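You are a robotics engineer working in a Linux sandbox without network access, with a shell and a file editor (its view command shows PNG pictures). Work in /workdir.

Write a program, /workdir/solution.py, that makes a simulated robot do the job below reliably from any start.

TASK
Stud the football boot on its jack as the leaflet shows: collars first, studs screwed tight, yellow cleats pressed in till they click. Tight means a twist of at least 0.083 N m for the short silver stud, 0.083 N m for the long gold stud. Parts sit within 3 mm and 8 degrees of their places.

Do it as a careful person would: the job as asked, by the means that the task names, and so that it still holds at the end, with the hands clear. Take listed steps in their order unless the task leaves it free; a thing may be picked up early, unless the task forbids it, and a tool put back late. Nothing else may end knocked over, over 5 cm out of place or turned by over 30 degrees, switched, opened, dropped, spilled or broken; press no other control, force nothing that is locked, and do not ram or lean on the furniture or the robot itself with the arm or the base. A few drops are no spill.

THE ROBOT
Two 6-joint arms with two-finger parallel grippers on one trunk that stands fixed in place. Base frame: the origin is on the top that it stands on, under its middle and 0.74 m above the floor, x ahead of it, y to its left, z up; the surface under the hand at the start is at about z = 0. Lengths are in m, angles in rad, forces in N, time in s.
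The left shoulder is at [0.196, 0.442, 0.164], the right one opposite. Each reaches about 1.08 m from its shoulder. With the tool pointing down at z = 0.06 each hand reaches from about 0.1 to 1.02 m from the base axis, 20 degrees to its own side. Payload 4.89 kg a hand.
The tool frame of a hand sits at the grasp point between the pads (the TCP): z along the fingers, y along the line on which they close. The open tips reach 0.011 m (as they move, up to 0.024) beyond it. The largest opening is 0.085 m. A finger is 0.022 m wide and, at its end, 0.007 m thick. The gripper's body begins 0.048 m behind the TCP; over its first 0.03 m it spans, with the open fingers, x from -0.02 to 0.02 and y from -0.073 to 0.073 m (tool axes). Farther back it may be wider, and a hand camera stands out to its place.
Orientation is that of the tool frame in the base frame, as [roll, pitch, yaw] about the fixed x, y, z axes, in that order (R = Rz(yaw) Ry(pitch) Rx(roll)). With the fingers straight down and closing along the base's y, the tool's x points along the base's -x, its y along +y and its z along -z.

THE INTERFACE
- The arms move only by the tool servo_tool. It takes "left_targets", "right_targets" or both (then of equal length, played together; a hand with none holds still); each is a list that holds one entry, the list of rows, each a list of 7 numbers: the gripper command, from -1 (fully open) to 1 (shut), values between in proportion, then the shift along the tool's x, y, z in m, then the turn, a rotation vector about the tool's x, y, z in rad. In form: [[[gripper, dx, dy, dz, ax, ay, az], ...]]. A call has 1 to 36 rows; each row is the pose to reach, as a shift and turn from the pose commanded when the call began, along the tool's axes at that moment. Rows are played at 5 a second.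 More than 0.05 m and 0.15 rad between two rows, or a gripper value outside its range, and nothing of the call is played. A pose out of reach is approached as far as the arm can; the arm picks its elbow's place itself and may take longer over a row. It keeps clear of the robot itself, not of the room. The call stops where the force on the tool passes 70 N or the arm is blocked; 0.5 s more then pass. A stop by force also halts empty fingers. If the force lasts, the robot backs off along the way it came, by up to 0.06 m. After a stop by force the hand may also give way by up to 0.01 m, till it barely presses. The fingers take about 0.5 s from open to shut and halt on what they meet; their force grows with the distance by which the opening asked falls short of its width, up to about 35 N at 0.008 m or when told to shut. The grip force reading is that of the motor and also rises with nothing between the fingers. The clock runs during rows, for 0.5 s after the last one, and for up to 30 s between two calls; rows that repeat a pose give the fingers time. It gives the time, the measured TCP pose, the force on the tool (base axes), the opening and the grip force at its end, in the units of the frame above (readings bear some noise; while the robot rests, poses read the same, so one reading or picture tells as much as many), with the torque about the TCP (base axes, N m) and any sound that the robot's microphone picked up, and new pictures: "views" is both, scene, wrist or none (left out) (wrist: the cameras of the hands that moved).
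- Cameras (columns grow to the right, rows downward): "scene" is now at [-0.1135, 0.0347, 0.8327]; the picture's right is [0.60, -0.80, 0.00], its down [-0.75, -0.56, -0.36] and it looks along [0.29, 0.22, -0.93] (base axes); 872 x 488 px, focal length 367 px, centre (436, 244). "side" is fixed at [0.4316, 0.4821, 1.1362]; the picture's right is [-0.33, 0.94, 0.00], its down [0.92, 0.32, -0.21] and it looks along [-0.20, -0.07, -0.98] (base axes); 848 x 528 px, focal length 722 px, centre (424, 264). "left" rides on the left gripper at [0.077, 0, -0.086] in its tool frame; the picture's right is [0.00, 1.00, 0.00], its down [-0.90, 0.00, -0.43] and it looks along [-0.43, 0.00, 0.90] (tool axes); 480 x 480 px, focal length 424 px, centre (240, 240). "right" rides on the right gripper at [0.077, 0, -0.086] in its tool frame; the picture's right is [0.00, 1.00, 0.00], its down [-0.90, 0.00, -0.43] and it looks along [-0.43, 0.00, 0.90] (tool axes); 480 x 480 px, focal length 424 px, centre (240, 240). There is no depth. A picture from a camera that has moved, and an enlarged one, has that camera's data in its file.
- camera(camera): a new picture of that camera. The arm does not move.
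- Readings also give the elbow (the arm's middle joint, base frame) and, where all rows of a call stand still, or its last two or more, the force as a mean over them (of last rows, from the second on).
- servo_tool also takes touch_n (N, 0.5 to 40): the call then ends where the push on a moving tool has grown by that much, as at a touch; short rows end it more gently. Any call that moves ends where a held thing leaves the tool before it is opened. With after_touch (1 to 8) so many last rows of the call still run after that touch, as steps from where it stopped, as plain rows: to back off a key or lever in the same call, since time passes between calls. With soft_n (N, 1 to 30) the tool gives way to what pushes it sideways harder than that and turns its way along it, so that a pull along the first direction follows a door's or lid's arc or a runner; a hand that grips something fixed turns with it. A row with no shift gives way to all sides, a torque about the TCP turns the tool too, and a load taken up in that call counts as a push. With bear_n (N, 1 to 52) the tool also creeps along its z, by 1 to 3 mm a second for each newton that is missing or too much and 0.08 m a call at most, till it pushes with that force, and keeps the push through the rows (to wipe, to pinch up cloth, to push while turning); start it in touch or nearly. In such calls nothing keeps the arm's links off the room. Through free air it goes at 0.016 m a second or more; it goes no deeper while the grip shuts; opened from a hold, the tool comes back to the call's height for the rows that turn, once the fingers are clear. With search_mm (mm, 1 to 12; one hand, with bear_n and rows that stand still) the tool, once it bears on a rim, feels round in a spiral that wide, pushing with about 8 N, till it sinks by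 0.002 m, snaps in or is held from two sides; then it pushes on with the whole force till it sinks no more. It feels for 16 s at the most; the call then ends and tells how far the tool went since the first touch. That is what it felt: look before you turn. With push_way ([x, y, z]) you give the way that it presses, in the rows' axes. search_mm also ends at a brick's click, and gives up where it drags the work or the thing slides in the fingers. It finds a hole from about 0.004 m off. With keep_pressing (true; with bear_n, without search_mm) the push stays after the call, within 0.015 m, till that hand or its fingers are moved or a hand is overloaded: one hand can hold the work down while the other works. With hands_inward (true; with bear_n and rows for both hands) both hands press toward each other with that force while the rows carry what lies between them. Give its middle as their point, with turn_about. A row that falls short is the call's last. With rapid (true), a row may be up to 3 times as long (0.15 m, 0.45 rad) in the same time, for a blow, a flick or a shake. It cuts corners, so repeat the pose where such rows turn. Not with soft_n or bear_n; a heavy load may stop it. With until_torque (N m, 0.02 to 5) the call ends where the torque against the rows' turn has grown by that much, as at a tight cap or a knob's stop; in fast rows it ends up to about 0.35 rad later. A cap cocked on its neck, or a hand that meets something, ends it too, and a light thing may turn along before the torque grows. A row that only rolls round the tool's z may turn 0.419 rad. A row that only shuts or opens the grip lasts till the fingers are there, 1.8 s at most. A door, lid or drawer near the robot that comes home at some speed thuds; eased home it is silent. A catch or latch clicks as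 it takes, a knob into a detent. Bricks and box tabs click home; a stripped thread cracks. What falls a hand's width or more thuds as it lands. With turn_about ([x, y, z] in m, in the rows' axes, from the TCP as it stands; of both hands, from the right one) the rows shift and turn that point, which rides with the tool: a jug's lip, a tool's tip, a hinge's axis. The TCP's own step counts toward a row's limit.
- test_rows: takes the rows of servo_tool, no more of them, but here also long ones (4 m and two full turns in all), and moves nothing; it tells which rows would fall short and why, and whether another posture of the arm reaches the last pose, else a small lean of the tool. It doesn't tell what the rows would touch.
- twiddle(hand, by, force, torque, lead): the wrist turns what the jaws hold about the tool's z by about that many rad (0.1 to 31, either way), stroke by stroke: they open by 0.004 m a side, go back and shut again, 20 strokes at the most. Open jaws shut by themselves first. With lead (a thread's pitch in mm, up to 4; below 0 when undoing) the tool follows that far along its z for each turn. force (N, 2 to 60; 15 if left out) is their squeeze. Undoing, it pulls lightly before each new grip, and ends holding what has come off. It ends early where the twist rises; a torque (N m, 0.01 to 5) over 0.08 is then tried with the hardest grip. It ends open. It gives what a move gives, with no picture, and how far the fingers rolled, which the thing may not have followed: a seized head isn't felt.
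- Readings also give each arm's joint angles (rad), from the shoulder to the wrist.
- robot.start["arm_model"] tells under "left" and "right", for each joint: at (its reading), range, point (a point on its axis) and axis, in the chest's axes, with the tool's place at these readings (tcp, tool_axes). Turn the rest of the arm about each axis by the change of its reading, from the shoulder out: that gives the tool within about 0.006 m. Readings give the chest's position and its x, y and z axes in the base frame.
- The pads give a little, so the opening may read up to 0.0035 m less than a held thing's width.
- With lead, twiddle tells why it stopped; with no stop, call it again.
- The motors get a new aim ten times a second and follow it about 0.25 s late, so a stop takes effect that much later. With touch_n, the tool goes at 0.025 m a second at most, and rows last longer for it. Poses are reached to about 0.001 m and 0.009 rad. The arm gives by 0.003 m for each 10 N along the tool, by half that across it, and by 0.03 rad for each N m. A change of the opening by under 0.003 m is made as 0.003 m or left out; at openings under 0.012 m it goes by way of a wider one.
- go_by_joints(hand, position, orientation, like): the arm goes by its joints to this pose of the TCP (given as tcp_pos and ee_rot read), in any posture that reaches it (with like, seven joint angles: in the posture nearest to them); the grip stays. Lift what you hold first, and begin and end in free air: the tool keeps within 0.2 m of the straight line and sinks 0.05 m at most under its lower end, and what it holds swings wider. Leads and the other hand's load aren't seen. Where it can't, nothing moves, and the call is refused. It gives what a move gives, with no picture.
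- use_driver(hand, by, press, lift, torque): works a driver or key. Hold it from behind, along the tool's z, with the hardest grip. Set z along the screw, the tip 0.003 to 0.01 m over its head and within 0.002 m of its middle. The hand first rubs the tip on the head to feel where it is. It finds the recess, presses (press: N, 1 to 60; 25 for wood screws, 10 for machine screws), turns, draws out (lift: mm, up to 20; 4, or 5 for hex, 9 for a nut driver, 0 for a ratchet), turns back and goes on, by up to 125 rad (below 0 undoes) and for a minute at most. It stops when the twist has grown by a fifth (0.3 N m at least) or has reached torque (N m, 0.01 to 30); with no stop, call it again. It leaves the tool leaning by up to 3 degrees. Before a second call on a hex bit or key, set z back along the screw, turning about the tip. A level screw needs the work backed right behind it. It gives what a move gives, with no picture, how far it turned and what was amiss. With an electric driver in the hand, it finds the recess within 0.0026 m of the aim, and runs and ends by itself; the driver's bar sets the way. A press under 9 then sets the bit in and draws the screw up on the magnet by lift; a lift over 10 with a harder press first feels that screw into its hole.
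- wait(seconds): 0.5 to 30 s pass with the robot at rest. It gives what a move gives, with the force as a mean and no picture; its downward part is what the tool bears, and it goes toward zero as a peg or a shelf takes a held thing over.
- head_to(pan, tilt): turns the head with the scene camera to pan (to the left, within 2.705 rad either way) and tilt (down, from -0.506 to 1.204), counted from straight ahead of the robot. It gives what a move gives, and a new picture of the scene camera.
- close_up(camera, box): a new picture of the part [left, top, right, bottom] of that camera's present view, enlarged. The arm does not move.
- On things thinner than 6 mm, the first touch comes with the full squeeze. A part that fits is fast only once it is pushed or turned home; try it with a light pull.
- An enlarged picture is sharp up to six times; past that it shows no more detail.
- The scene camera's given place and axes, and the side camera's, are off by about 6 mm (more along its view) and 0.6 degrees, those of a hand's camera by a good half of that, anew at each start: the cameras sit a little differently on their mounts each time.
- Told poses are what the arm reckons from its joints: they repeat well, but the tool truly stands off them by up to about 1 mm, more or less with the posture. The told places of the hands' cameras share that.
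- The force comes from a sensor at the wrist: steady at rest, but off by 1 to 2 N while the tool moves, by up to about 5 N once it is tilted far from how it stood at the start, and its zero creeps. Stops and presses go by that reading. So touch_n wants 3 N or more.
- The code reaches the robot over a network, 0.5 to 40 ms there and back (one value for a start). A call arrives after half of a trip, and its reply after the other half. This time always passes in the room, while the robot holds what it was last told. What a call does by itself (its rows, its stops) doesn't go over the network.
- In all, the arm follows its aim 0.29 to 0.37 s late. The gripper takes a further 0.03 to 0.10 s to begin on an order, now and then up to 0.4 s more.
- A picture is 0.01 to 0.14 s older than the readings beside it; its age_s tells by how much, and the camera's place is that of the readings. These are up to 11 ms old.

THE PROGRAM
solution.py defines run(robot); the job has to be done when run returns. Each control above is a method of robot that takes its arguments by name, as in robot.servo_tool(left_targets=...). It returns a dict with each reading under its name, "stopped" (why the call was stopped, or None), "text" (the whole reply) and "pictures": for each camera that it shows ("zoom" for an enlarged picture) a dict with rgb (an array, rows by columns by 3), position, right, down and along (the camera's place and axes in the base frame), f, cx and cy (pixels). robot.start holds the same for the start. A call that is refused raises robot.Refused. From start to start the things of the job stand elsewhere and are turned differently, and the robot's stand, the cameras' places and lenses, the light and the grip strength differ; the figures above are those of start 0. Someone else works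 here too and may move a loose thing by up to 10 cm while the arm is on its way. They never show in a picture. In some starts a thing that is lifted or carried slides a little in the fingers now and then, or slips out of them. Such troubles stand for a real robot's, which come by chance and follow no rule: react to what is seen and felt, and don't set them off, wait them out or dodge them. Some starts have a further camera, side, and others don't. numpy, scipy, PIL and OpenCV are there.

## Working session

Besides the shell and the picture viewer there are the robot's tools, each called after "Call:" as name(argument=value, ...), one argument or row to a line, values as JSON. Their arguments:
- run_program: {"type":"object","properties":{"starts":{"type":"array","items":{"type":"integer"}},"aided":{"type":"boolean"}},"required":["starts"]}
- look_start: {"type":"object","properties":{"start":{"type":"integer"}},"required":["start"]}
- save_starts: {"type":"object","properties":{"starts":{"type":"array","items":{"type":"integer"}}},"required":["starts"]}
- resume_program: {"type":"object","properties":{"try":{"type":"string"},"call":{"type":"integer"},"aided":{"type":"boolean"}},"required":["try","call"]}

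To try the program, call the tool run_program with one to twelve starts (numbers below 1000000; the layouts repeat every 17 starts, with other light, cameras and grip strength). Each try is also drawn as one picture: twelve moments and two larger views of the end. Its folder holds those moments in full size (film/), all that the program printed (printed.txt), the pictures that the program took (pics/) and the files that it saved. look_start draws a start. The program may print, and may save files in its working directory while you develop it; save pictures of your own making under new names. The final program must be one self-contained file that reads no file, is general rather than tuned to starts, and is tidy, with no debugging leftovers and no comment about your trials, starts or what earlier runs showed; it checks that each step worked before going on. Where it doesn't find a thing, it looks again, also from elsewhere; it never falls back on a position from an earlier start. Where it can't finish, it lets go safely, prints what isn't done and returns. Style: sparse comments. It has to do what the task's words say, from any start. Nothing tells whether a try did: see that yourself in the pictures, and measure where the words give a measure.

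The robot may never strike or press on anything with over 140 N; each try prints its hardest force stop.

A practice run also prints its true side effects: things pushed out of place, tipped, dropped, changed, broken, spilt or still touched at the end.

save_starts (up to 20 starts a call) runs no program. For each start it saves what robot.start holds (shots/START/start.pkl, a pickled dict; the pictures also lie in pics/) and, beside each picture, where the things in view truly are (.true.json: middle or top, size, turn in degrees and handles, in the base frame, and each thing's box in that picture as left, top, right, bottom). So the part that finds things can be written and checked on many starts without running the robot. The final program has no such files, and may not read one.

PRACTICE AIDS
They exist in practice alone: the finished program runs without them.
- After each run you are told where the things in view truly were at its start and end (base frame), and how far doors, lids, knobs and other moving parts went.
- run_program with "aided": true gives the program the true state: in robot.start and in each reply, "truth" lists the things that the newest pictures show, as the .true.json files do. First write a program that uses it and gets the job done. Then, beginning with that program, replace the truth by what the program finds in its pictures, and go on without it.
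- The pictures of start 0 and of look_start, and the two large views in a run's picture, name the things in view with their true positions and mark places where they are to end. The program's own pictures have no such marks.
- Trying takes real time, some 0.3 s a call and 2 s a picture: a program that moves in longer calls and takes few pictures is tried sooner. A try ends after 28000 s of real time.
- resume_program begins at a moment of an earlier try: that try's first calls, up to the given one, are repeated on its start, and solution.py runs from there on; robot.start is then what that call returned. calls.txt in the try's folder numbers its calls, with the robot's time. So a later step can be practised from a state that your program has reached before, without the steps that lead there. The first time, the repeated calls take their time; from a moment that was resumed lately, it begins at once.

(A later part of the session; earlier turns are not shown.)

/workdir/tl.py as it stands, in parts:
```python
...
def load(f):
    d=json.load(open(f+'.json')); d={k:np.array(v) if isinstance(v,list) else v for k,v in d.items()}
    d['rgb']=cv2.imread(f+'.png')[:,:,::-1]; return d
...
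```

```bash
cd /workdir; cat src/e4.py; cat tl.py; cat runs/009_start4/calls.txt | cut -c1-200 | tail -30
```

```text
def run(robot):
    b=C(robot); Z=np.array([0,0,1.])
    h='left'; b.g[h]=1-2*0.0196/0.085
    r=b.call('wait',seconds=1); b.show(h,'free')
    b.grip(h,0); b.show(h,'grip')
    r=b.call('wait',seconds=1); b.show(h,'held')
    p,R=b.cmd[h]
    for a in list(np.arange(1,31)*0.026)+list(0.78+np.arange(1,20)*0.06):
        r=b.line(h,p,R@rv([0,0,a]),hold=3); print('%.3f'%a,r[h+'_ee_rot'][2],r[h+'_ft_torque'],r[h+'_ft_force'],r[h+'_gripper_width'],[k for k in r if 'sound' in k or 'heard' in k],[l for l in r['text'].split('\n') if not l.startswith(('left','right','time','chest','head'))])
    b.grip(h,0.02)
    print([(x['centre'],x['yaw'],x['tilt']) for x in b.call('camera',camera=h).get('truth',[]) if 'silver' in x['name'] and x['centre'][2]>.1])
import numpy as np, json, cv2, pickle
from scipy.spatial.transform import Rotation as Rot
np.set_printoptions(precision=4,suppress=True,linewidth=200)
def rpy(a): return Rot.from_euler('xyz',a).as_matrix()
def load(f):
    d=json.load(open(f+'.json')); d={k:np.array(v) if isinstance(v,list) else v for k,v in d.items()}
    d['rgb']=cv2.imread(f+'.png')[:,:,::-1]; return d
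def proj(c,P):
    d=np.asarray(P)-c['position']; z=d@c['along']
    return np.stack([c['cx']+c['f']*(d@c['right'])/z,c['cy']+c['f']*(d@c['down'])/z],-1)
def ray(c,uv):
    uv=np.asarray(uv,float)
    d=c['along']+((uv[...,:1]-c['cx'])*c['right']+(uv[...,1:]-c['cy'])*c['down'])/c['f']
    return d/np.linalg.norm(d,axis=-1,keepdims=True)
def onz(c,uv,z):
    d=ray(c,uv); return c['position']+d*((z-c['position'][2])/d[...,2:])
def tri(obs):
    A=np.zeros((3,3));b=np.zeros(3)
    for c,uv in obs:
        d=ray(c,uv);M=np.eye(3)-np.outer(d,d);A+=M;b+=M@c['position']
    return np.linalg.solve(A,b)
def rect(c,o,ex,ey,xr,yr,res,grid=None):
    xs=np.arange(xr[0],xr[1],res);ys=np.arange(yr[0],yr[1],res)
    P=np.asarray(o)+xs[None,:,None]*np.asarray(ex)+ys[:,None,None]*np.asarray(ey)
    uv=(proj(c,P)-0.5).astype(np.float32)
    im=cv2.remap(np.ascontiguousarray(c['rgb'][:,:,::-1]),uv[...,0],uv[...,1],cv2.INTER_CUBIC)
    if grid:
        o2=im.copy()
        for x in np.arange(np.ceil(xr[0]/grid)*grid,xr[1],grid):
            i=int(round((x-xr[0])/res));cv2.line(o2,(i,0),(i,len(ys)),(255,255,0),1);cv2.putText(im,'%g'%round(x*1000,1),(i+1,10),0,0.35,(0,0,255),1);cv2.putText(o2,'%g'%round(x*1000,1),(i+1,10),0,0.35,(0,0,255),1)
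        for y in np.arange(np.ceil(yr[0]/grid)*grid,yr[1],grid):
            i=int(round((y-yr[0])/res));cv2.line(o2,(0,i),(len(xs),i),(255,255,0),1);cv2.putText(im,'%g'%round(y*1000,1),(1,i-1),0,0.35,(0,0,255),1);cv2.putText(o2,'%g'%round(y*1000,1),(1,i-1),0,0.35,(0,0,255),1)
        im=cv2.addWeighted(im,0.7,o2,0.3,0)
    return im
def fixcam(c,x):
    Rc=np.stack([c['right'],c['down'],c['along']],1)
    R2=Rc@Rot.from_rotvec(x[3:6]).as_matrix()
    return dict(c,position=c['position']+Rc@x[:3],right=R2[:,0],down=R2[:,1],along=R2[:,2])
42 47.4 s camera
43 47.4 s close_up
44 48.9 s servo_tool
45 50.3 s servo_tool
46 50.3 s camera
47 50.4 s close_up
48 51.2 s servo_tool
49 52.8 s servo_tool
50 54.7 s servo_tool
51 54.7 s camera
52 54.7 s close_up
53 56.4 s servo_tool
54 57.4 s servo_tool
55 57.4 s camera
56 57.5 s close_up
57 59.3 s servo_tool
58 59.4 s camera
59 59.4 s close_up
60 121.8 s twiddle
61 121.8 s camera
62 121.8 s close_up
63 121.9 s camera
64 182.7 s twiddle
65 182.8 s camera
66 182.8 s close_up
67 182.8 s camera
68 206.6 s twiddle
69 206.6 s camera
70 206.6 s close_up
71 206.7 s camera
```

Call:
resume_program(
  try="009_start4",
  call=68,
  aided=true,
)

```text
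start 4: the program ran to its end; ended at 279 s after 54 calls; force stops 0; side effects: none; picture: runs/010_start4/film.png
truly, at the start (base frame, m): red stud collar middle [0.335, 0.24, 0.02], turned -90.0 degrees; red stud collar middle [0.336, 0.29, 0.02], turned -86.0 degrees; red stud collar middle [0.351, 0.34, 0.015], turned -85.0 degrees; red stud collar middle [0.372, 0.247, 0.012], turned -107.0 degrees; red stud collar middle [0.395, 0.29, 0.02], turned -90.0 degrees; red stud collar middle [0.395, 0.34, 0.02], turned -90.0 degrees; short silver stud middle [0.256, -0.21, 0.006], turned 65.0 degrees; short silver stud middle [0.243, 0.053, 0.006], turned -64.0 degrees; short silver stud middle [0.308, -0.042, 0.006], turned -49.0 degrees; short silver stud middle [0.551, -0.177, 0.006], turned -169.0 degrees; long gold stud middle [0.19, 0.082, 0.006], turned 112.0 degrees; long gold stud middle [0.53, -0.226, 0.006], turned -8.0 degrees; yellow cleat middle [0.584, -0.267, 0.004], turned -77.0 degrees; yellow cleat middle [0.471, -0.033, 0.004], turned 162.0 degrees; leaflet middle [0.619, 0.067, 0.133], turned -91.0 degrees; small brush wheel middle [0.395, -0.405, 0.017], turned -90.0 degrees
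truly, at the end (base frame, m): red stud collar middle [0.379, 0.024, 0.122], turned -120.0 degrees; red stud collar middle [0.336, 0.29, 0.02], turned -86.0 degrees; red stud collar middle [0.351, 0.34, 0.015], turned -85.0 degrees; red stud collar middle [0.372, 0.247, 0.012], turned -107.0 degrees; red stud collar middle [0.395, 0.29, 0.02], turned -90.0 degrees; red stud collar middle [0.395, 0.34, 0.02], turned -90.0 degrees; short silver stud middle [0.256, -0.21, 0.006], turned 65.0 degrees; short silver stud middle [0.243, 0.053, 0.006], turned -64.0 degrees; short silver stud middle [0.379, 0.024, 0.125], turned 166.0 degrees; short silver stud middle [0.551, -0.177, 0.006], turned -169.0 degrees; long gold stud middle [0.19, 0.082, 0.006], turned 112.0 degrees; long gold stud middle [0.53, -0.226, 0.006], turned -8.0 degrees; yellow cleat middle [0.584, -0.267, 0.004], turned -77.0 degrees; leaflet middle [0.619, 0.067, 0.133], turned -91.0 degrees; steel flange middle [0.295, -0.53, 0.004], turned -90.0 degrees; brass spacer middle [0.38, -0.53, 0.01], turned -90.0 degrees
] [0.1, -0.3, 0.2] 0.0128 [] []
0.286 0.698 [-0.12, -0.05, 0.06] [-0.5, 0.1, 0.2] 0.0128 [] []
0.312 0.67 [-0.02, -0.06, 0.08] [-0.7, -0.3, -0.2] 0.0128 [] []
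0.338 0.646 [-0.09, 0.0, 0.06] [-0.5, 0.8, 1.0] 0.0131 [] []
0.364 0.618 [-0.12, -0.05, 0.07] [-0.2, -0.2, -0.2] 0.0131 [] []
0.390 0.594 [-0.12, -0.05, 0.09] [-0.5, 0.4, -0.4] 0.0131 [] []
0.416 0.565 [0.07, -0.11, 0.1] [-0.2, -0.1, 0.1] 0.0131 [] []
0.442 0.541 [0.11, -0.07, 0.08] [-0.4, -0.6, -0.1] 0.0131 [] []
0.468 0.515 [-0.05, 0.0, 0.12] [-0.1, -0.2, 0.2] 0.0131 [] []
0.494 0.489 [0.17, -0.04, 0.14] [0.0, -0.7, -0.3] 0.0131 [] []
0.520 0.464 [0.13, 0.04, 0.1] [0.7, -0.9, 0.0] 0.0131 [] []
0.546 0.44 [0.05, 0.01, 0.08] [-0.3, -0.6, 0.0] 0.0131 [] []
0.572 0.408 [-0.03, -0.01, 0.16] [0.0, -0.2, 0.0] 0.0131 [] []
0.598 0.386 [0.07, -0.07, 0.14] [-0.5, -0.1, 0.8] 0.0131 [] []
0.624 0.358 [0.0, 0.0, 0.13] [0.1, -0.2, 0.1] 0.0131 [] []
0.650 0.334 [0.1, -0.02, 0.11] [0.0, -0.2, 0.7] 0.0131 [] []
0.676 0.311 [0.06, 0.0, 0.16] [-0.2, -0.2, 0.3] 0.0137 [] []
0.702 0.279 [-0.02, 0.01, 0.12] [-0.2, 0.0, 0.5] 0.0137 [] []
0.728 0.257 [-0.01, -0.05, 0.13] [0.0, 0.0, 0.1] 0.0137 [] []
0.754 0.234 [-0.07, 0.0, 0.09] [0.1, -0.2, -0.2] 0.0137 [] []
0.780 0.201 [-0.16, 0.06, 0.13] [0.6, 0.2, -0.1] 0.0137 [] []
0.840 0.142 [-0.05, 0.05, 0.14] [1.1, -0.6, 0.6] 0.014 [] []
0.900 0.082 [-0.22, -0.05, 0.12] [2.7, 0.4, -0.2] 0.014 [] []
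0.960 0.024 [0.04, -0.06, 0.1] [-0.1, -0.5, 0.1] 0.0144 [] []
1.020 -0.037 [-0.03, -0.01, 0.08] [0.3, -0.4, -0.4] 0.0144 [] []
1.080 -0.098 [-0.12, -0.03, 0.12] [-1.0, 0.3, 0.6] 0.0144 [] []
1.140 -0.155 [-0.09, -0.06, 0.12] [-0.4, 0.3, 0.1] 0.0148 [] []
1.200 -0.218 [-0.1, 0.06, 0.13] [-0.5, 1.0, 0.9] 0.0148 [] []
1.260 -0.278 [-0.02, 0.05, 0.12] [0.0, 0.8, 1.2] 0.0148 [] []
1.320 -0.337 [-0.07, -0.04, 0.05] [-0.4, -0.3, 0.0] 0.0148 [] []
1.380 -0.403 [0.03, 0.1, 0.03] [-0.4, 0.3, 1.0] 0.0148 [] []
1.440 -0.459 [-0.13, 0.0, -0.06] [0.0, 0.4, 0.2] 0.0144 [] []
1.500 -0.525 [0.07, 0.0, -0.06] [-0.1, 0.3, 0.5] 0.0144 [] []
1.560 -0.56 [0.15, -0.03, -0.06] [6.0, 6.7, 0.6] 0.014 [] []
1.620 -0.56 [0.22, -0.03, -0.08] [6.3, 6.7, 0.7] 0.014 [] []
1.680 -0.56 [0.12, -0.08, -0.04] [8.6, 11.5, 1.0] 0.014 [] []
1.740 -0.569 [0.21, -0.07, -0.02] [7.9, 14.2, 1.5] 0.014 [] []
1.800 -0.569 [0.3, -0.1, -0.07] [11.6, 13.8, 0.3] 0.014 [] []
1.860 -0.569 [0.31, -0.14, -0.06] [9.7, 17.1, 1.6] 0.014 [] []
1.920 -0.576 [0.36, -0.11, -0.05] [13.3, 17.2, 0.4] 0.014 [] []
[([0.379, 0.024, 0.125], 166.0, 0)]
```

```bash
cd /workdir; head -20 runs/010_start4/printed.txt | cut -c1-220; grep -n -i "twist\|stroke" runs/009_start4/printed.txt | cut -c1-400; grep -n "silver" runs/009_start4/printed.txt | tail -5 | cut -c1-300
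```

```text
free 208.1 [0.3791, 0.0241, 0.1496] [0.1, -0.4, 0.4] [0.05, 0.01, 0.0] 0.0196 0.1 | 
grip 209.1 [0.3791, 0.0241, 0.1496] [0.0, -0.3, 0.6] [0.04, -0.01, 0.0] 0.0128 36.0 | 
held 210.7 [0.3791, 0.0241, 0.1496] [-0.1, -0.3, 0.3] [0.03, -0.03, 0.01] 0.0128 35.4 | 
0.026 0.958 [0.0, -0.01, 0.04] [-0.1, -0.1, 0.5] 0.0128 [] []
0.052 0.932 [0.05, -0.02, 0.04] [0.0, -0.5, 0.1] 0.0128 [] []
0.078 0.906 [0.03, -0.01, 0.04] [0.1, -0.2, 0.2] 0.0128 [] []
0.104 0.876 [-0.08, -0.05, 0.05] [-0.3, 0.7, 0.5] 0.0128 [] []
0.130 0.852 [0.05, -0.04, 0.06] [-0.2, -0.3, 0.4] 0.0128 [] []
0.156 0.826 [-0.05, -0.04, 0.06] [-0.3, 0.2, 0.6] 0.0128 [] []
0.182 0.801 [0.03, 0.04, 0.05] [0.4, -0.4, 0.3] 0.0128 [] []
0.208 0.777 [-0.01, -0.01, 0.07] [0.1, 0.4, 0.0] 0.0128 [] []
0.234 0.747 [0.04, -0.03, 0.11] [-0.3, 0.6, 0.4] 0.0128 [] []
0.260 0.723 [0.11, -0.04, 0.07] [0.1, -0.3, 0.2] 0.0128 [] []
0.286 0.698 [-0.12, -0.05, 0.06] [-0.5, 0.1, 0.2] 0.0128 [] []
0.312 0.67 [-0.02, -0.06, 0.08] [-0.7, -0.3, -0.2] 0.0128 [] []
0.338 0.646 [-0.09, 0.0, 0.06] [-0.5, 0.8, 1.0] 0.0131 [] []
0.364 0.618 [-0.12, -0.05, 0.07] [-0.2, -0.2, -0.2] 0.0131 [] []
0.390 0.594 [-0.12, -0.05, 0.09] [-0.5, 0.4, -0.4] 0.0131 [] []
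0.416 0.565 [0.07, -0.11, 0.1] [-0.2, -0.1, 0.1] 0.0131 [] []
0.442 0.541 [0.11, -0.07, 0.08] [-0.4, -0.6, -0.1] 0.0131 [] []
12:tw 121.8 [0.3791, 0.024, 0.1511] [0.5, 0.3, 0.3] [-0.03, 0.08, -0.01] 0.0223 0.0 | fingers rolled: 19.024 / strokes: 7
15:tw 182.7 [0.3795, 0.0239, 0.1494] [-0.5, -0.2, -0.4] [0.02, -0.08, 0.0] 0.0229 0.1 | fingers rolled: 15.708 / strokes: 6
18:tw 206.6 [0.3791, 0.0241, 0.1497] [0.0, -0.2, 0.3] [0.02, -0.01, 0.0] 0.0196 0.0 | fingers rolled: 2.304 / strokes: 3 / stopped: the twist at the wrist rose to the torque asked for
```

```bash
cd /workdir; ls runs/009_start4 runs/010_start4; cat runs/009_start4/printed.txt | cut -c1-300; python3 -c "
import pickle
s,l=pickle.load(open('runs/009_start4/log.pkl','rb'))
for n,k,r in l[-14:]:
    print(n,[(x['centre'],x['yaw']) for x in r.get('truth',[]) if 'silver' in x['name'] and x['centre'][2]>.1])
"
```

```text
runs/009_start4:
calls.txt
film
film.png
log.pkl
pics
printed.txt
solution.py

runs/010_start4:
calls.txt
film
film.png
pics
printed.txt
solution.py
at [ 0.2978 -0.0303  0.0268] 25.0 [0.2974, -0.0303, 0.0266] [0.2, 0.3, 1.8] [0.11, 0.12, -0.03] 0.0284 0.1 | 
stud 27.1 [0.2973, -0.0303, 0.0266] [0.2, 0.1, 1.8] [0.11, 0.1, -0.03] 0.0148 20.1 | 
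 28.3 [0.2973, -0.0306, 0.0874] [0.2, 0.6, 1.3] [0.06, 0.09, -0.07] 0.0148 20.8 | 4.00 times; it has an f, cx and cy of its own
q [0.9442 0.3634 1.7113 2.0746 1.5708 0.0889]
q [ 1.2175  0.5409  1.9015  2.7461  2.4025 -1.9718]
STOP 38.3 [0.3143, -0.1422, 0.04] [2.0, -1.6, 2.1] [0.13, 0.33, 0.18] 0.0148 20.1 | stopped in row 7 (left hand): the force on the tool changed by as much as was asked; the commanded pose now lies on the row's line, as far along as the tool got
[-0.0007 -0.0004 -0.0026]
q [0.8978 0.4483 1.7153 2.1636 1.5708 0.9851]
regrip 52.8 [0.3355, -0.1401, 0.0415] [0.4, -0.1, -0.1] [0.02, 0.05, 0.01] 0.0148 20.9 | 
q [0.626  0.0845 1.9263 2.0108 1.5708 0.626 ]
STOP 59.3 [0.3799, 0.0241, 0.1554] [-0.2, -0.4, 0.7] [0.04, 0.02, 0.01] 0.0148 20.3 | stopped in row 7 (left hand): the force on the tool changed by as much as was asked; the commanded pose now lies on the row's line, as far along as the tool got
tw 121.8 [0.3791, 0.024, 0.1511] [0.5, 0.3, 0.3] [-0.03, 0.08, -0.01] 0.0223 0.0 | fingers rolled: 19.024 / strokes: 7
[-3.14, 0.002, -0.185]
[([0.379, 0.024, 0.128], 175.0, 0)]
tw 182.7 [0.3795, 0.0239, 0.1494] [-0.5, -0.2, -0.4] [0.02, -0.08, 0.0] 0.0229 0.1 | fingers rolled: 15.708 / strokes: 6
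[-3.139, -0.005, -0.185]
[([0.379, 0.024, 0.126], 20.0, 0)]
tw 206.6 [0.3791, 0.0241, 0.1497] [0.0, -0.2, 0.3] [0.02, -0.01, 0.0] 0.0196 0.0 | fingers rolled: 2.304 / strokes: 3 / stopped: the twist at the wrist rose to the torque asked for
[3.138, -0.007, 0.976]
[([0.379, 0.024, 0.125], -154.0, 0)]
camera []
close_up []
servo_tool []
servo_tool []
servo_tool [([0.335, -0.14, 0.161], -174.0)]
camera [([0.335, -0.14, 0.161], -174.0)]
close_up [([0.335, -0.14, 0.161], -174.0)]
servo_tool [([0.379, 0.025, 0.152], -179.0)]
servo_tool [([0.379, 0.024, 0.138], -179.0)]
camera [([0.379, 0.024, 0.138], -179.0)]
close_up [([0.379, 0.024, 0.138], -179.0)]
servo_tool [([0.379, 0.024, 0.13], -179.0)]
camera [([0.379, 0.024, 0.13], -179.0)]
close_up [([0.379, 0.024, 0.13], -179.0)]
```

```bash
cd /workdir; for r in 002 003 004 005 006 007 008 009; do echo $r $(ls runs/${r}_start4/pics/*.png | wc -l) $(ls runs/${r}_start4/pics/*.png | xargs -n1 basename | tr '\n' ' ' | cut -c1-600); done; ls shots/0 shots/0/pics; cat mont.py
```

```text
002 12 000_left.png 000_right.png 000_scene.png 000_side.png 001_zoom.png 002_zoom.png 003_zoom.png 004_zoom.png 005_zoom.png 006_zoom.png 007_zoom.png 008_zoom.png
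003 26 000_left.png 000_right.png 000_scene.png 000_side.png 001_right.png 002_right.png 003_right.png 005_right.png 007_right.png 008_right.png 010_right.png 011_zoom.png 014_right.png 015_right.png 016_right.png 018_right.png 019_right.png 019_scene.png 021_right.png 022_zoom.png 023_right.png 023_scene.png 024_zoom.png 025_left.png 025_scene.png 027_left.png
004 30 000_left.png 000_right.png 000_scene.png 000_side.png 002_right.png 003_zoom.png 004_right.png 006_zoom.png 007_right.png 008_zoom.png 012_right.png 013_zoom.png 016_right.png 017_zoom.png 019_right.png 021_zoom.png 022_right.png 023_zoom.png 025_right.png 030_right.png 031_right.png 035_left.png 036_left.png 038_zoom.png 040_left.png 042_zoom.png 043_left.png 044_zoom.png 045_left.png 046_zoom.png
005 8 000_left.png 000_right.png 000_scene.png 000_side.png 026_right.png 028_right.png 031_right.png 033_right.png
006 4 000_left.png 000_right.png 000_scene.png 000_side.png
007 28 000_left.png 000_right.png 000_scene.png 000_side.png 006_left.png 007_zoom.png 012_left.png 013_zoom.png 015_left.png 016_zoom.png 020_left.png 021_zoom.png 025_left.png 026_zoom.png 028_left.png 029_zoom.png 032_left.png 033_zoom.png 039_left.png 040_zoom.png 041_zoom.png 043_left.png 044_zoom.png 045_zoom.png 047_left.png 048_zoom.png 053_left.png 054_zoom.png
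008 20 030_left.png 031_zoom.png 034_left.png 035_zoom.png 038_left.png 044_left.png 045_zoom.png 047_left.png 048_zoom.png 051_left.png 057_left.png 058_zoom.png 060_left.png 061_zoom.png 065_left.png 071_left.png 072_zoom.png 074_left.png 075_zoom.png 078_left.png
009 27 032_left.png 033_zoom.png 038_left.png 039_zoom.png 041_left.png 042_zoom.png 044_left.png 045_zoom.png 051_left.png 052_zoom.png 055_left.png 056_zoom.png 061_left.png 062_zoom.png 066_left.png 067_zoom.png 069_left.png 070_zoom.png 073_left.png 074_zoom.png 075_left.png 078_left.png 079_zoom.png 080_left.png 083_left.png 084_zoom.png 085_left.png
shots/0:
pics
start.pkl

shots/0/pics:
000_left.json
000_left.png
000_left.true.json
000_right.json
000_right.png
000_right.true.json
000_scene.json
000_scene.png
000_scene.true.json
000_side.json
000_side.png
000_side.true.json
import sys,cv2,numpy as np,os
def mont(files,out,cols,scale=1.0,label=True):
    ims=[cv2.imread(f) for f in files]
    h=max(i.shape[0] for i in ims);w=max(i.shape[1] for i in ims)
    g=[]
    for f,i in zip(files,ims):
        c=np.zeros((h,w,3),np.uint8);c[:i.shape[0],:i.shape[1]]=i
        c=cv2.resize(c,None,fx=scale,fy=scale,interpolation=cv2.INTER_AREA)
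        if label: cv2.putText(c,os.path.basename(f)[:-4],(4,14),0,0.45,(0,255,255),1)
        g.append(c)
    while len(g)%cols: g.append(np.zeros_like(g[0]))
    cv2.imwrite(out,np.vstack([np.hstack(g[k:k+cols]) for k in range(0,len(g),cols)]))
if __name__=='__main__':
    mont(sys.argv[4:],sys.argv[1],int(sys.argv[2]),float(sys.argv[3]))
```

View /workdir/start0/pics/000_scene.png

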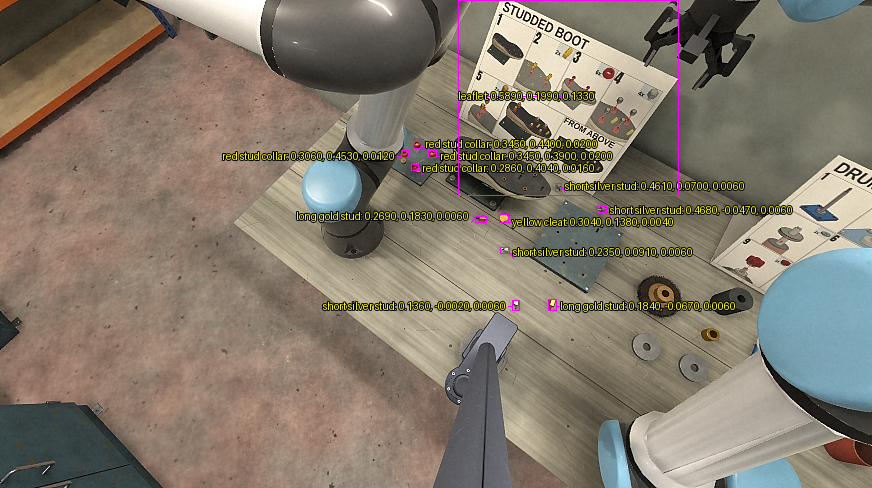

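```bash
cd /workdir; R=runs/003_start4/pics; python3 mont.py my/a.png 4 0.75 $R/001_right.png $R/002_right.png $R/003_right.png $R/005_right.png $R/007_right.png $R/008_right.png $R/010_right.png $R/014_right.png $R/015_right.png $R/021_right.png $R/025_left.png $R/027_left.png; R=runs/004_start4/pics; python3 mont.py my/b.png 4 0.75 $R/002_right.png $R/003_zoom.png $R/006_zoom.png $R/008_zoom.png $R/013_zoom.png $R/017_zoom.png $R/021_zoom.png $R/023_zoom.png $R/038_zoom.png $R/042_zoom.png $R/044_zoom.png $R/046_zoom.png
```

```text
(no output)
```

View /workdir/my/a.png

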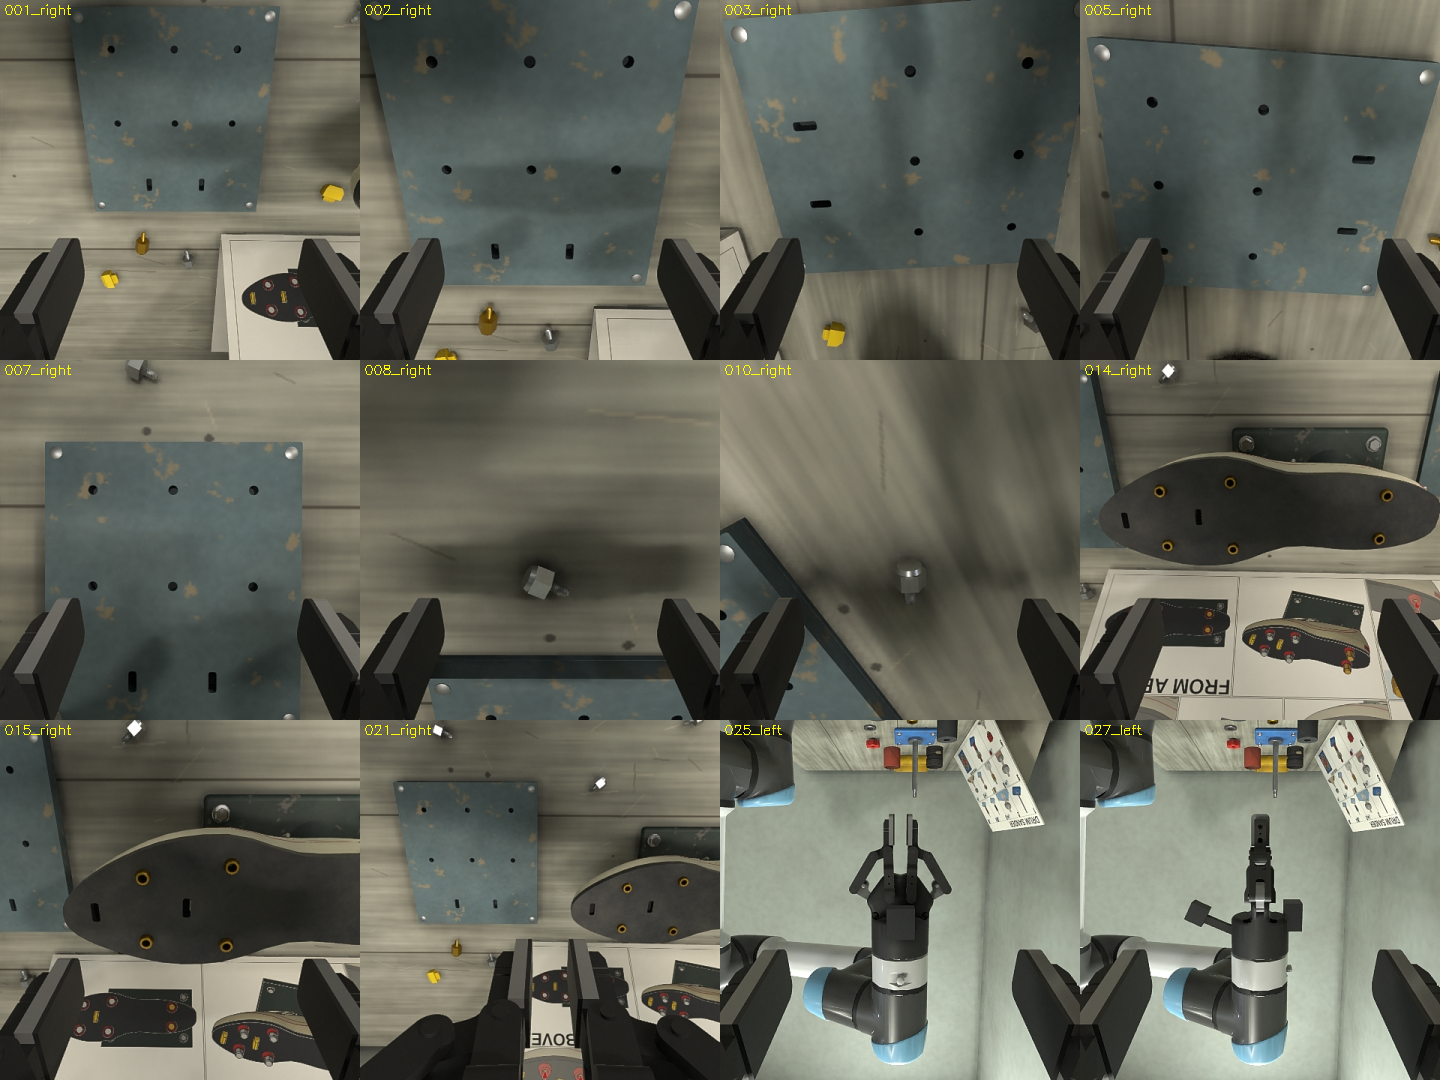

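View /workdir/my/b.png

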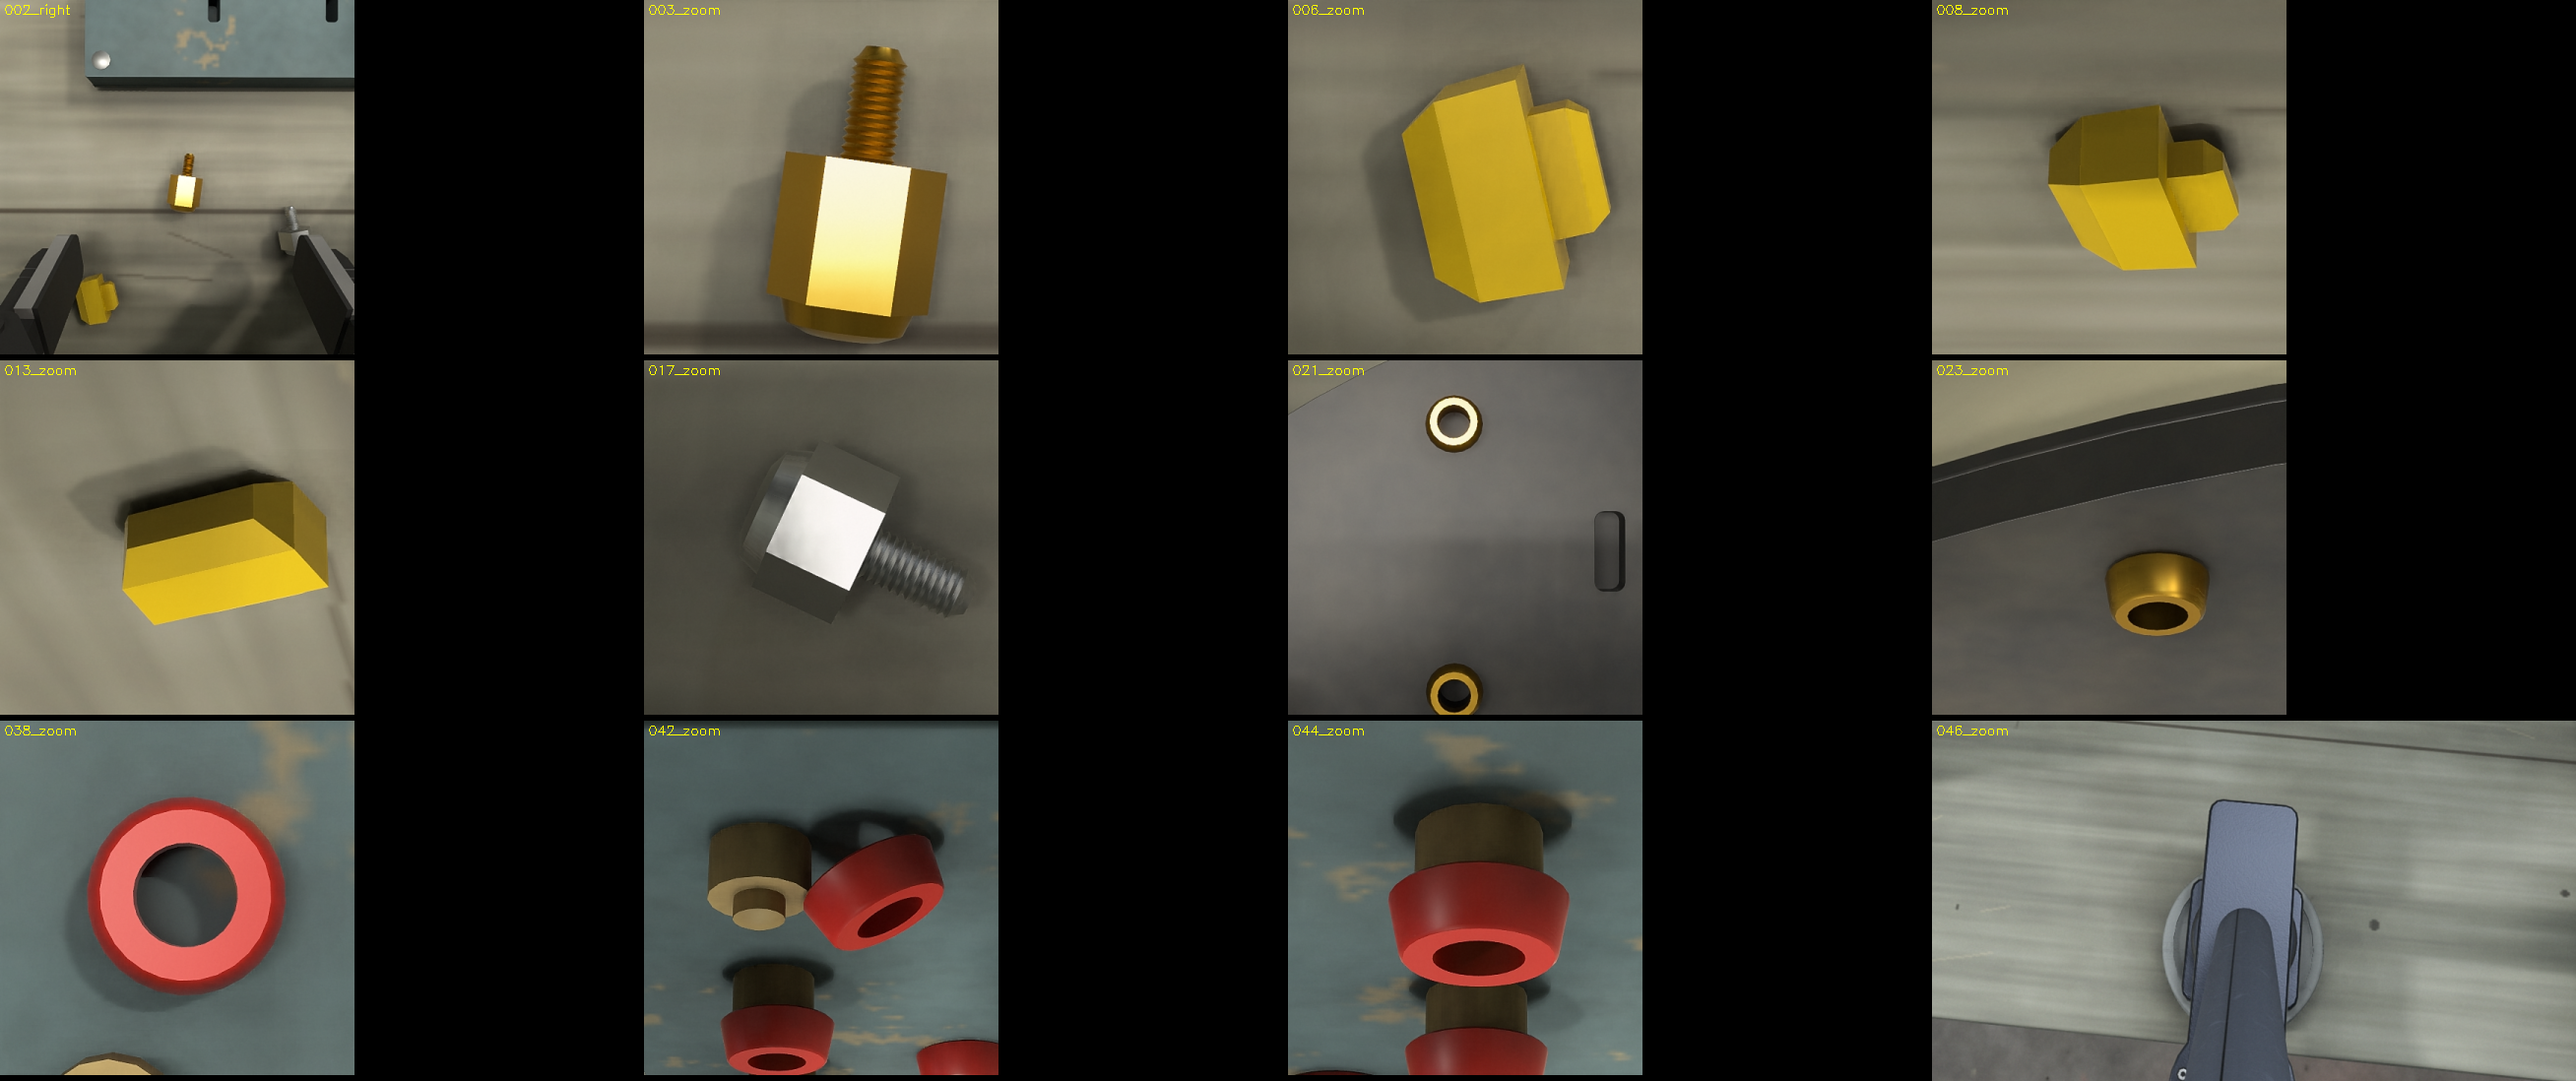

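```bash
cd /workdir; python3 - <<'E'
import pickle,json,glob,numpy as np
np.set_printoptions(precision=2,suppress=True,linewidth=220)
for s in range(17):
    d=pickle.load(open(f'shots/{s}/start.pkl','rb'))
    T={}
    for f in glob.glob(f'shots/{s}/pics/*.true.json'):
        j=json.load(open(f)); j=j if isinstance(j,list) else j.get('things',j)
        for x in j: T[(x['name'],tuple(x['centre']))]=x
    L=[(x['centre'][:2],x['yaw']) for x in T.values() if 'leaflet' in x['name']]
    n=sum(1 for x in T.values() if 'stud' in x['name'] and 'collar' not in x['name'] or 'cleat' in x['name'])
    print(s,np.array(d['left_tcp_pos']),'%.1f'%d['left_ee_rot'][2],np.array(d['right_tcp_pos']),'%.1f'%d['right_ee_rot'][2],list(d['pictures']),[round(float(p['f'])) for p in d['pictures'].values()],L,n)
print(d.keys()); print(list(T.values())[0])
E
```

```text
0 [0.14 0.78 0.35] 3.1 [0.56 0.01 0.34] 3.1 ['scene', 'right', 'left', 'side'] [367, 424, 424, 722] [([0.589, 0.199], -90.0)] 8
1 [0.17 0.81 0.38] 3.1 [0.38 0.05 0.35] 3.1 ['scene', 'right', 'left', 'side'] [314, 424, 424, 703] [([0.635, 0.234], -90.0)] 8
2 [0.21 0.92 0.4 ] -3.1 [0.39 0.04 0.33] 3.1 ['scene', 'right', 'left', 'side'] [390, 424, 424, 702] [([0.591, 0.242], -89.0)] 8
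3 [0.54 0.25 0.37] -3.1 [ 0.5  -0.25  0.4 ] 3.1 ['scene', 'right', 'left', 'side'] [312, 424, 424, 725] [([0.588, 0.019], -88.0)] 7
4 [0.51 0.23 0.38] -3.1 [ 0.52 -0.21  0.39] 3.1 ['scene', 'right', 'left', 'side'] [361, 424, 424, 725] [([0.619, 0.067], -91.0)] 8
5 [0.21 0.92 0.34] 3.1 [0.39 0.04 0.41] 3.1 ['scene', 'right', 'left', 'side'] [310, 424, 424, 725] [] 8
6 [0.15 0.79 0.34] -3.1 [0.39 0.04 0.37] 3.1 ['scene', 'right', 'left', 'side'] [342, 424, 424, 693] [([0.59, 0.219], -89.0)] 8
7 [0.52 0.21 0.39] 3.1 [ 0.45 -0.14  0.41] -3.1 ['scene', 'right', 'left', 'side'] [348, 424, 424, 615] [([0.564, 0.096], -93.0)] 8
8 [0.6  0.45 0.32] -3.1 [ 0.56 -0.01  0.32] -3.1 ['scene', 'right', 'left', 'side'] [358, 424, 424, 689] [([0.586, 0.238], -97.0)] 8
9 [0.31 0.75 0.35] -3.1 [0.39 0.04 0.34] -3.1 ['scene', 'right', 'left', 'side'] [328, 424, 424, 690] [([0.621, 0.192], -94.0)] 8
10 [0.21 0.91 0.3 ] 3.1 [0.39 0.03 0.38] 3.1 ['scene', 'right', 'left', 'side'] [386, 424, 424, 698] [] 8
11 [0.21 0.92 0.31] -3.1 [0.56 0.01 0.34] -3.1 ['scene', 'right', 'left', 'side'] [343, 424, 424, 666] [] 8
12 [0.2  0.78 0.33] -3.1 [ 0.56 -0.07  0.34] -3.1 ['scene', 'right', 'left', 'side'] [317, 424, 424, 725] [([0.531, 0.152], -89.0)] 8
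13 [0.5  0.25 0.39] -3.1 [ 0.53 -0.18  0.31] 3.1 ['scene', 'right', 'left', 'side'] [374, 424, 424, 628] [([0.639, 0.1], -90.0)] 8
14 [0.15 0.79 0.37] 3.1 [0.47 0.09 0.37] 3.1 ['scene', 'right', 'left', 'side'] [400, 424, 424, 725] [([0.543, 0.151], -89.0)] 8
15 [0.47 0.31 0.4 ] -3.1 [ 0.55 -0.1   0.32] 3.1 ['scene', 'right', 'left', 'side'] [318, 424, 424, 679] [([0.597, 0.225], -88.0)] 8
16 [0.34 0.51 0.35] 3.1 [0.39 0.01 0.38] 3.1 ['scene', 'right', 'left', 'side'] [294, 424, 424, 725] [] 8
dict_keys(['stopped', 'text', 'time', 'left_tcp_pos', 'left_ee_rot', 'left_ft_force', 'left_ft_torque', 'left_gripper_width', 'left_gripper_force', 'left_joint angles', 'left_elbow', 'right_tcp_pos', 'right_ee_rot', 'right_ft_force', 'right_ft_torque', 'right_gripper_width', 'right_gripper_force', 'right_joint angles', 'right_elbow', 'chest position', 'chest axes', 'head pan, tilt', 'pictures', 'arm_model'])
{'name': 'red stud collar', 'centre': [0.335, 0.44, 0.02], 'size': [0.02, 0.019, 0.007], 'yaw': -90.0, 'tilt': 0, 'foot_top_z': [0.016, 0.023], 'box': [156, 107, 176, 129]}
```

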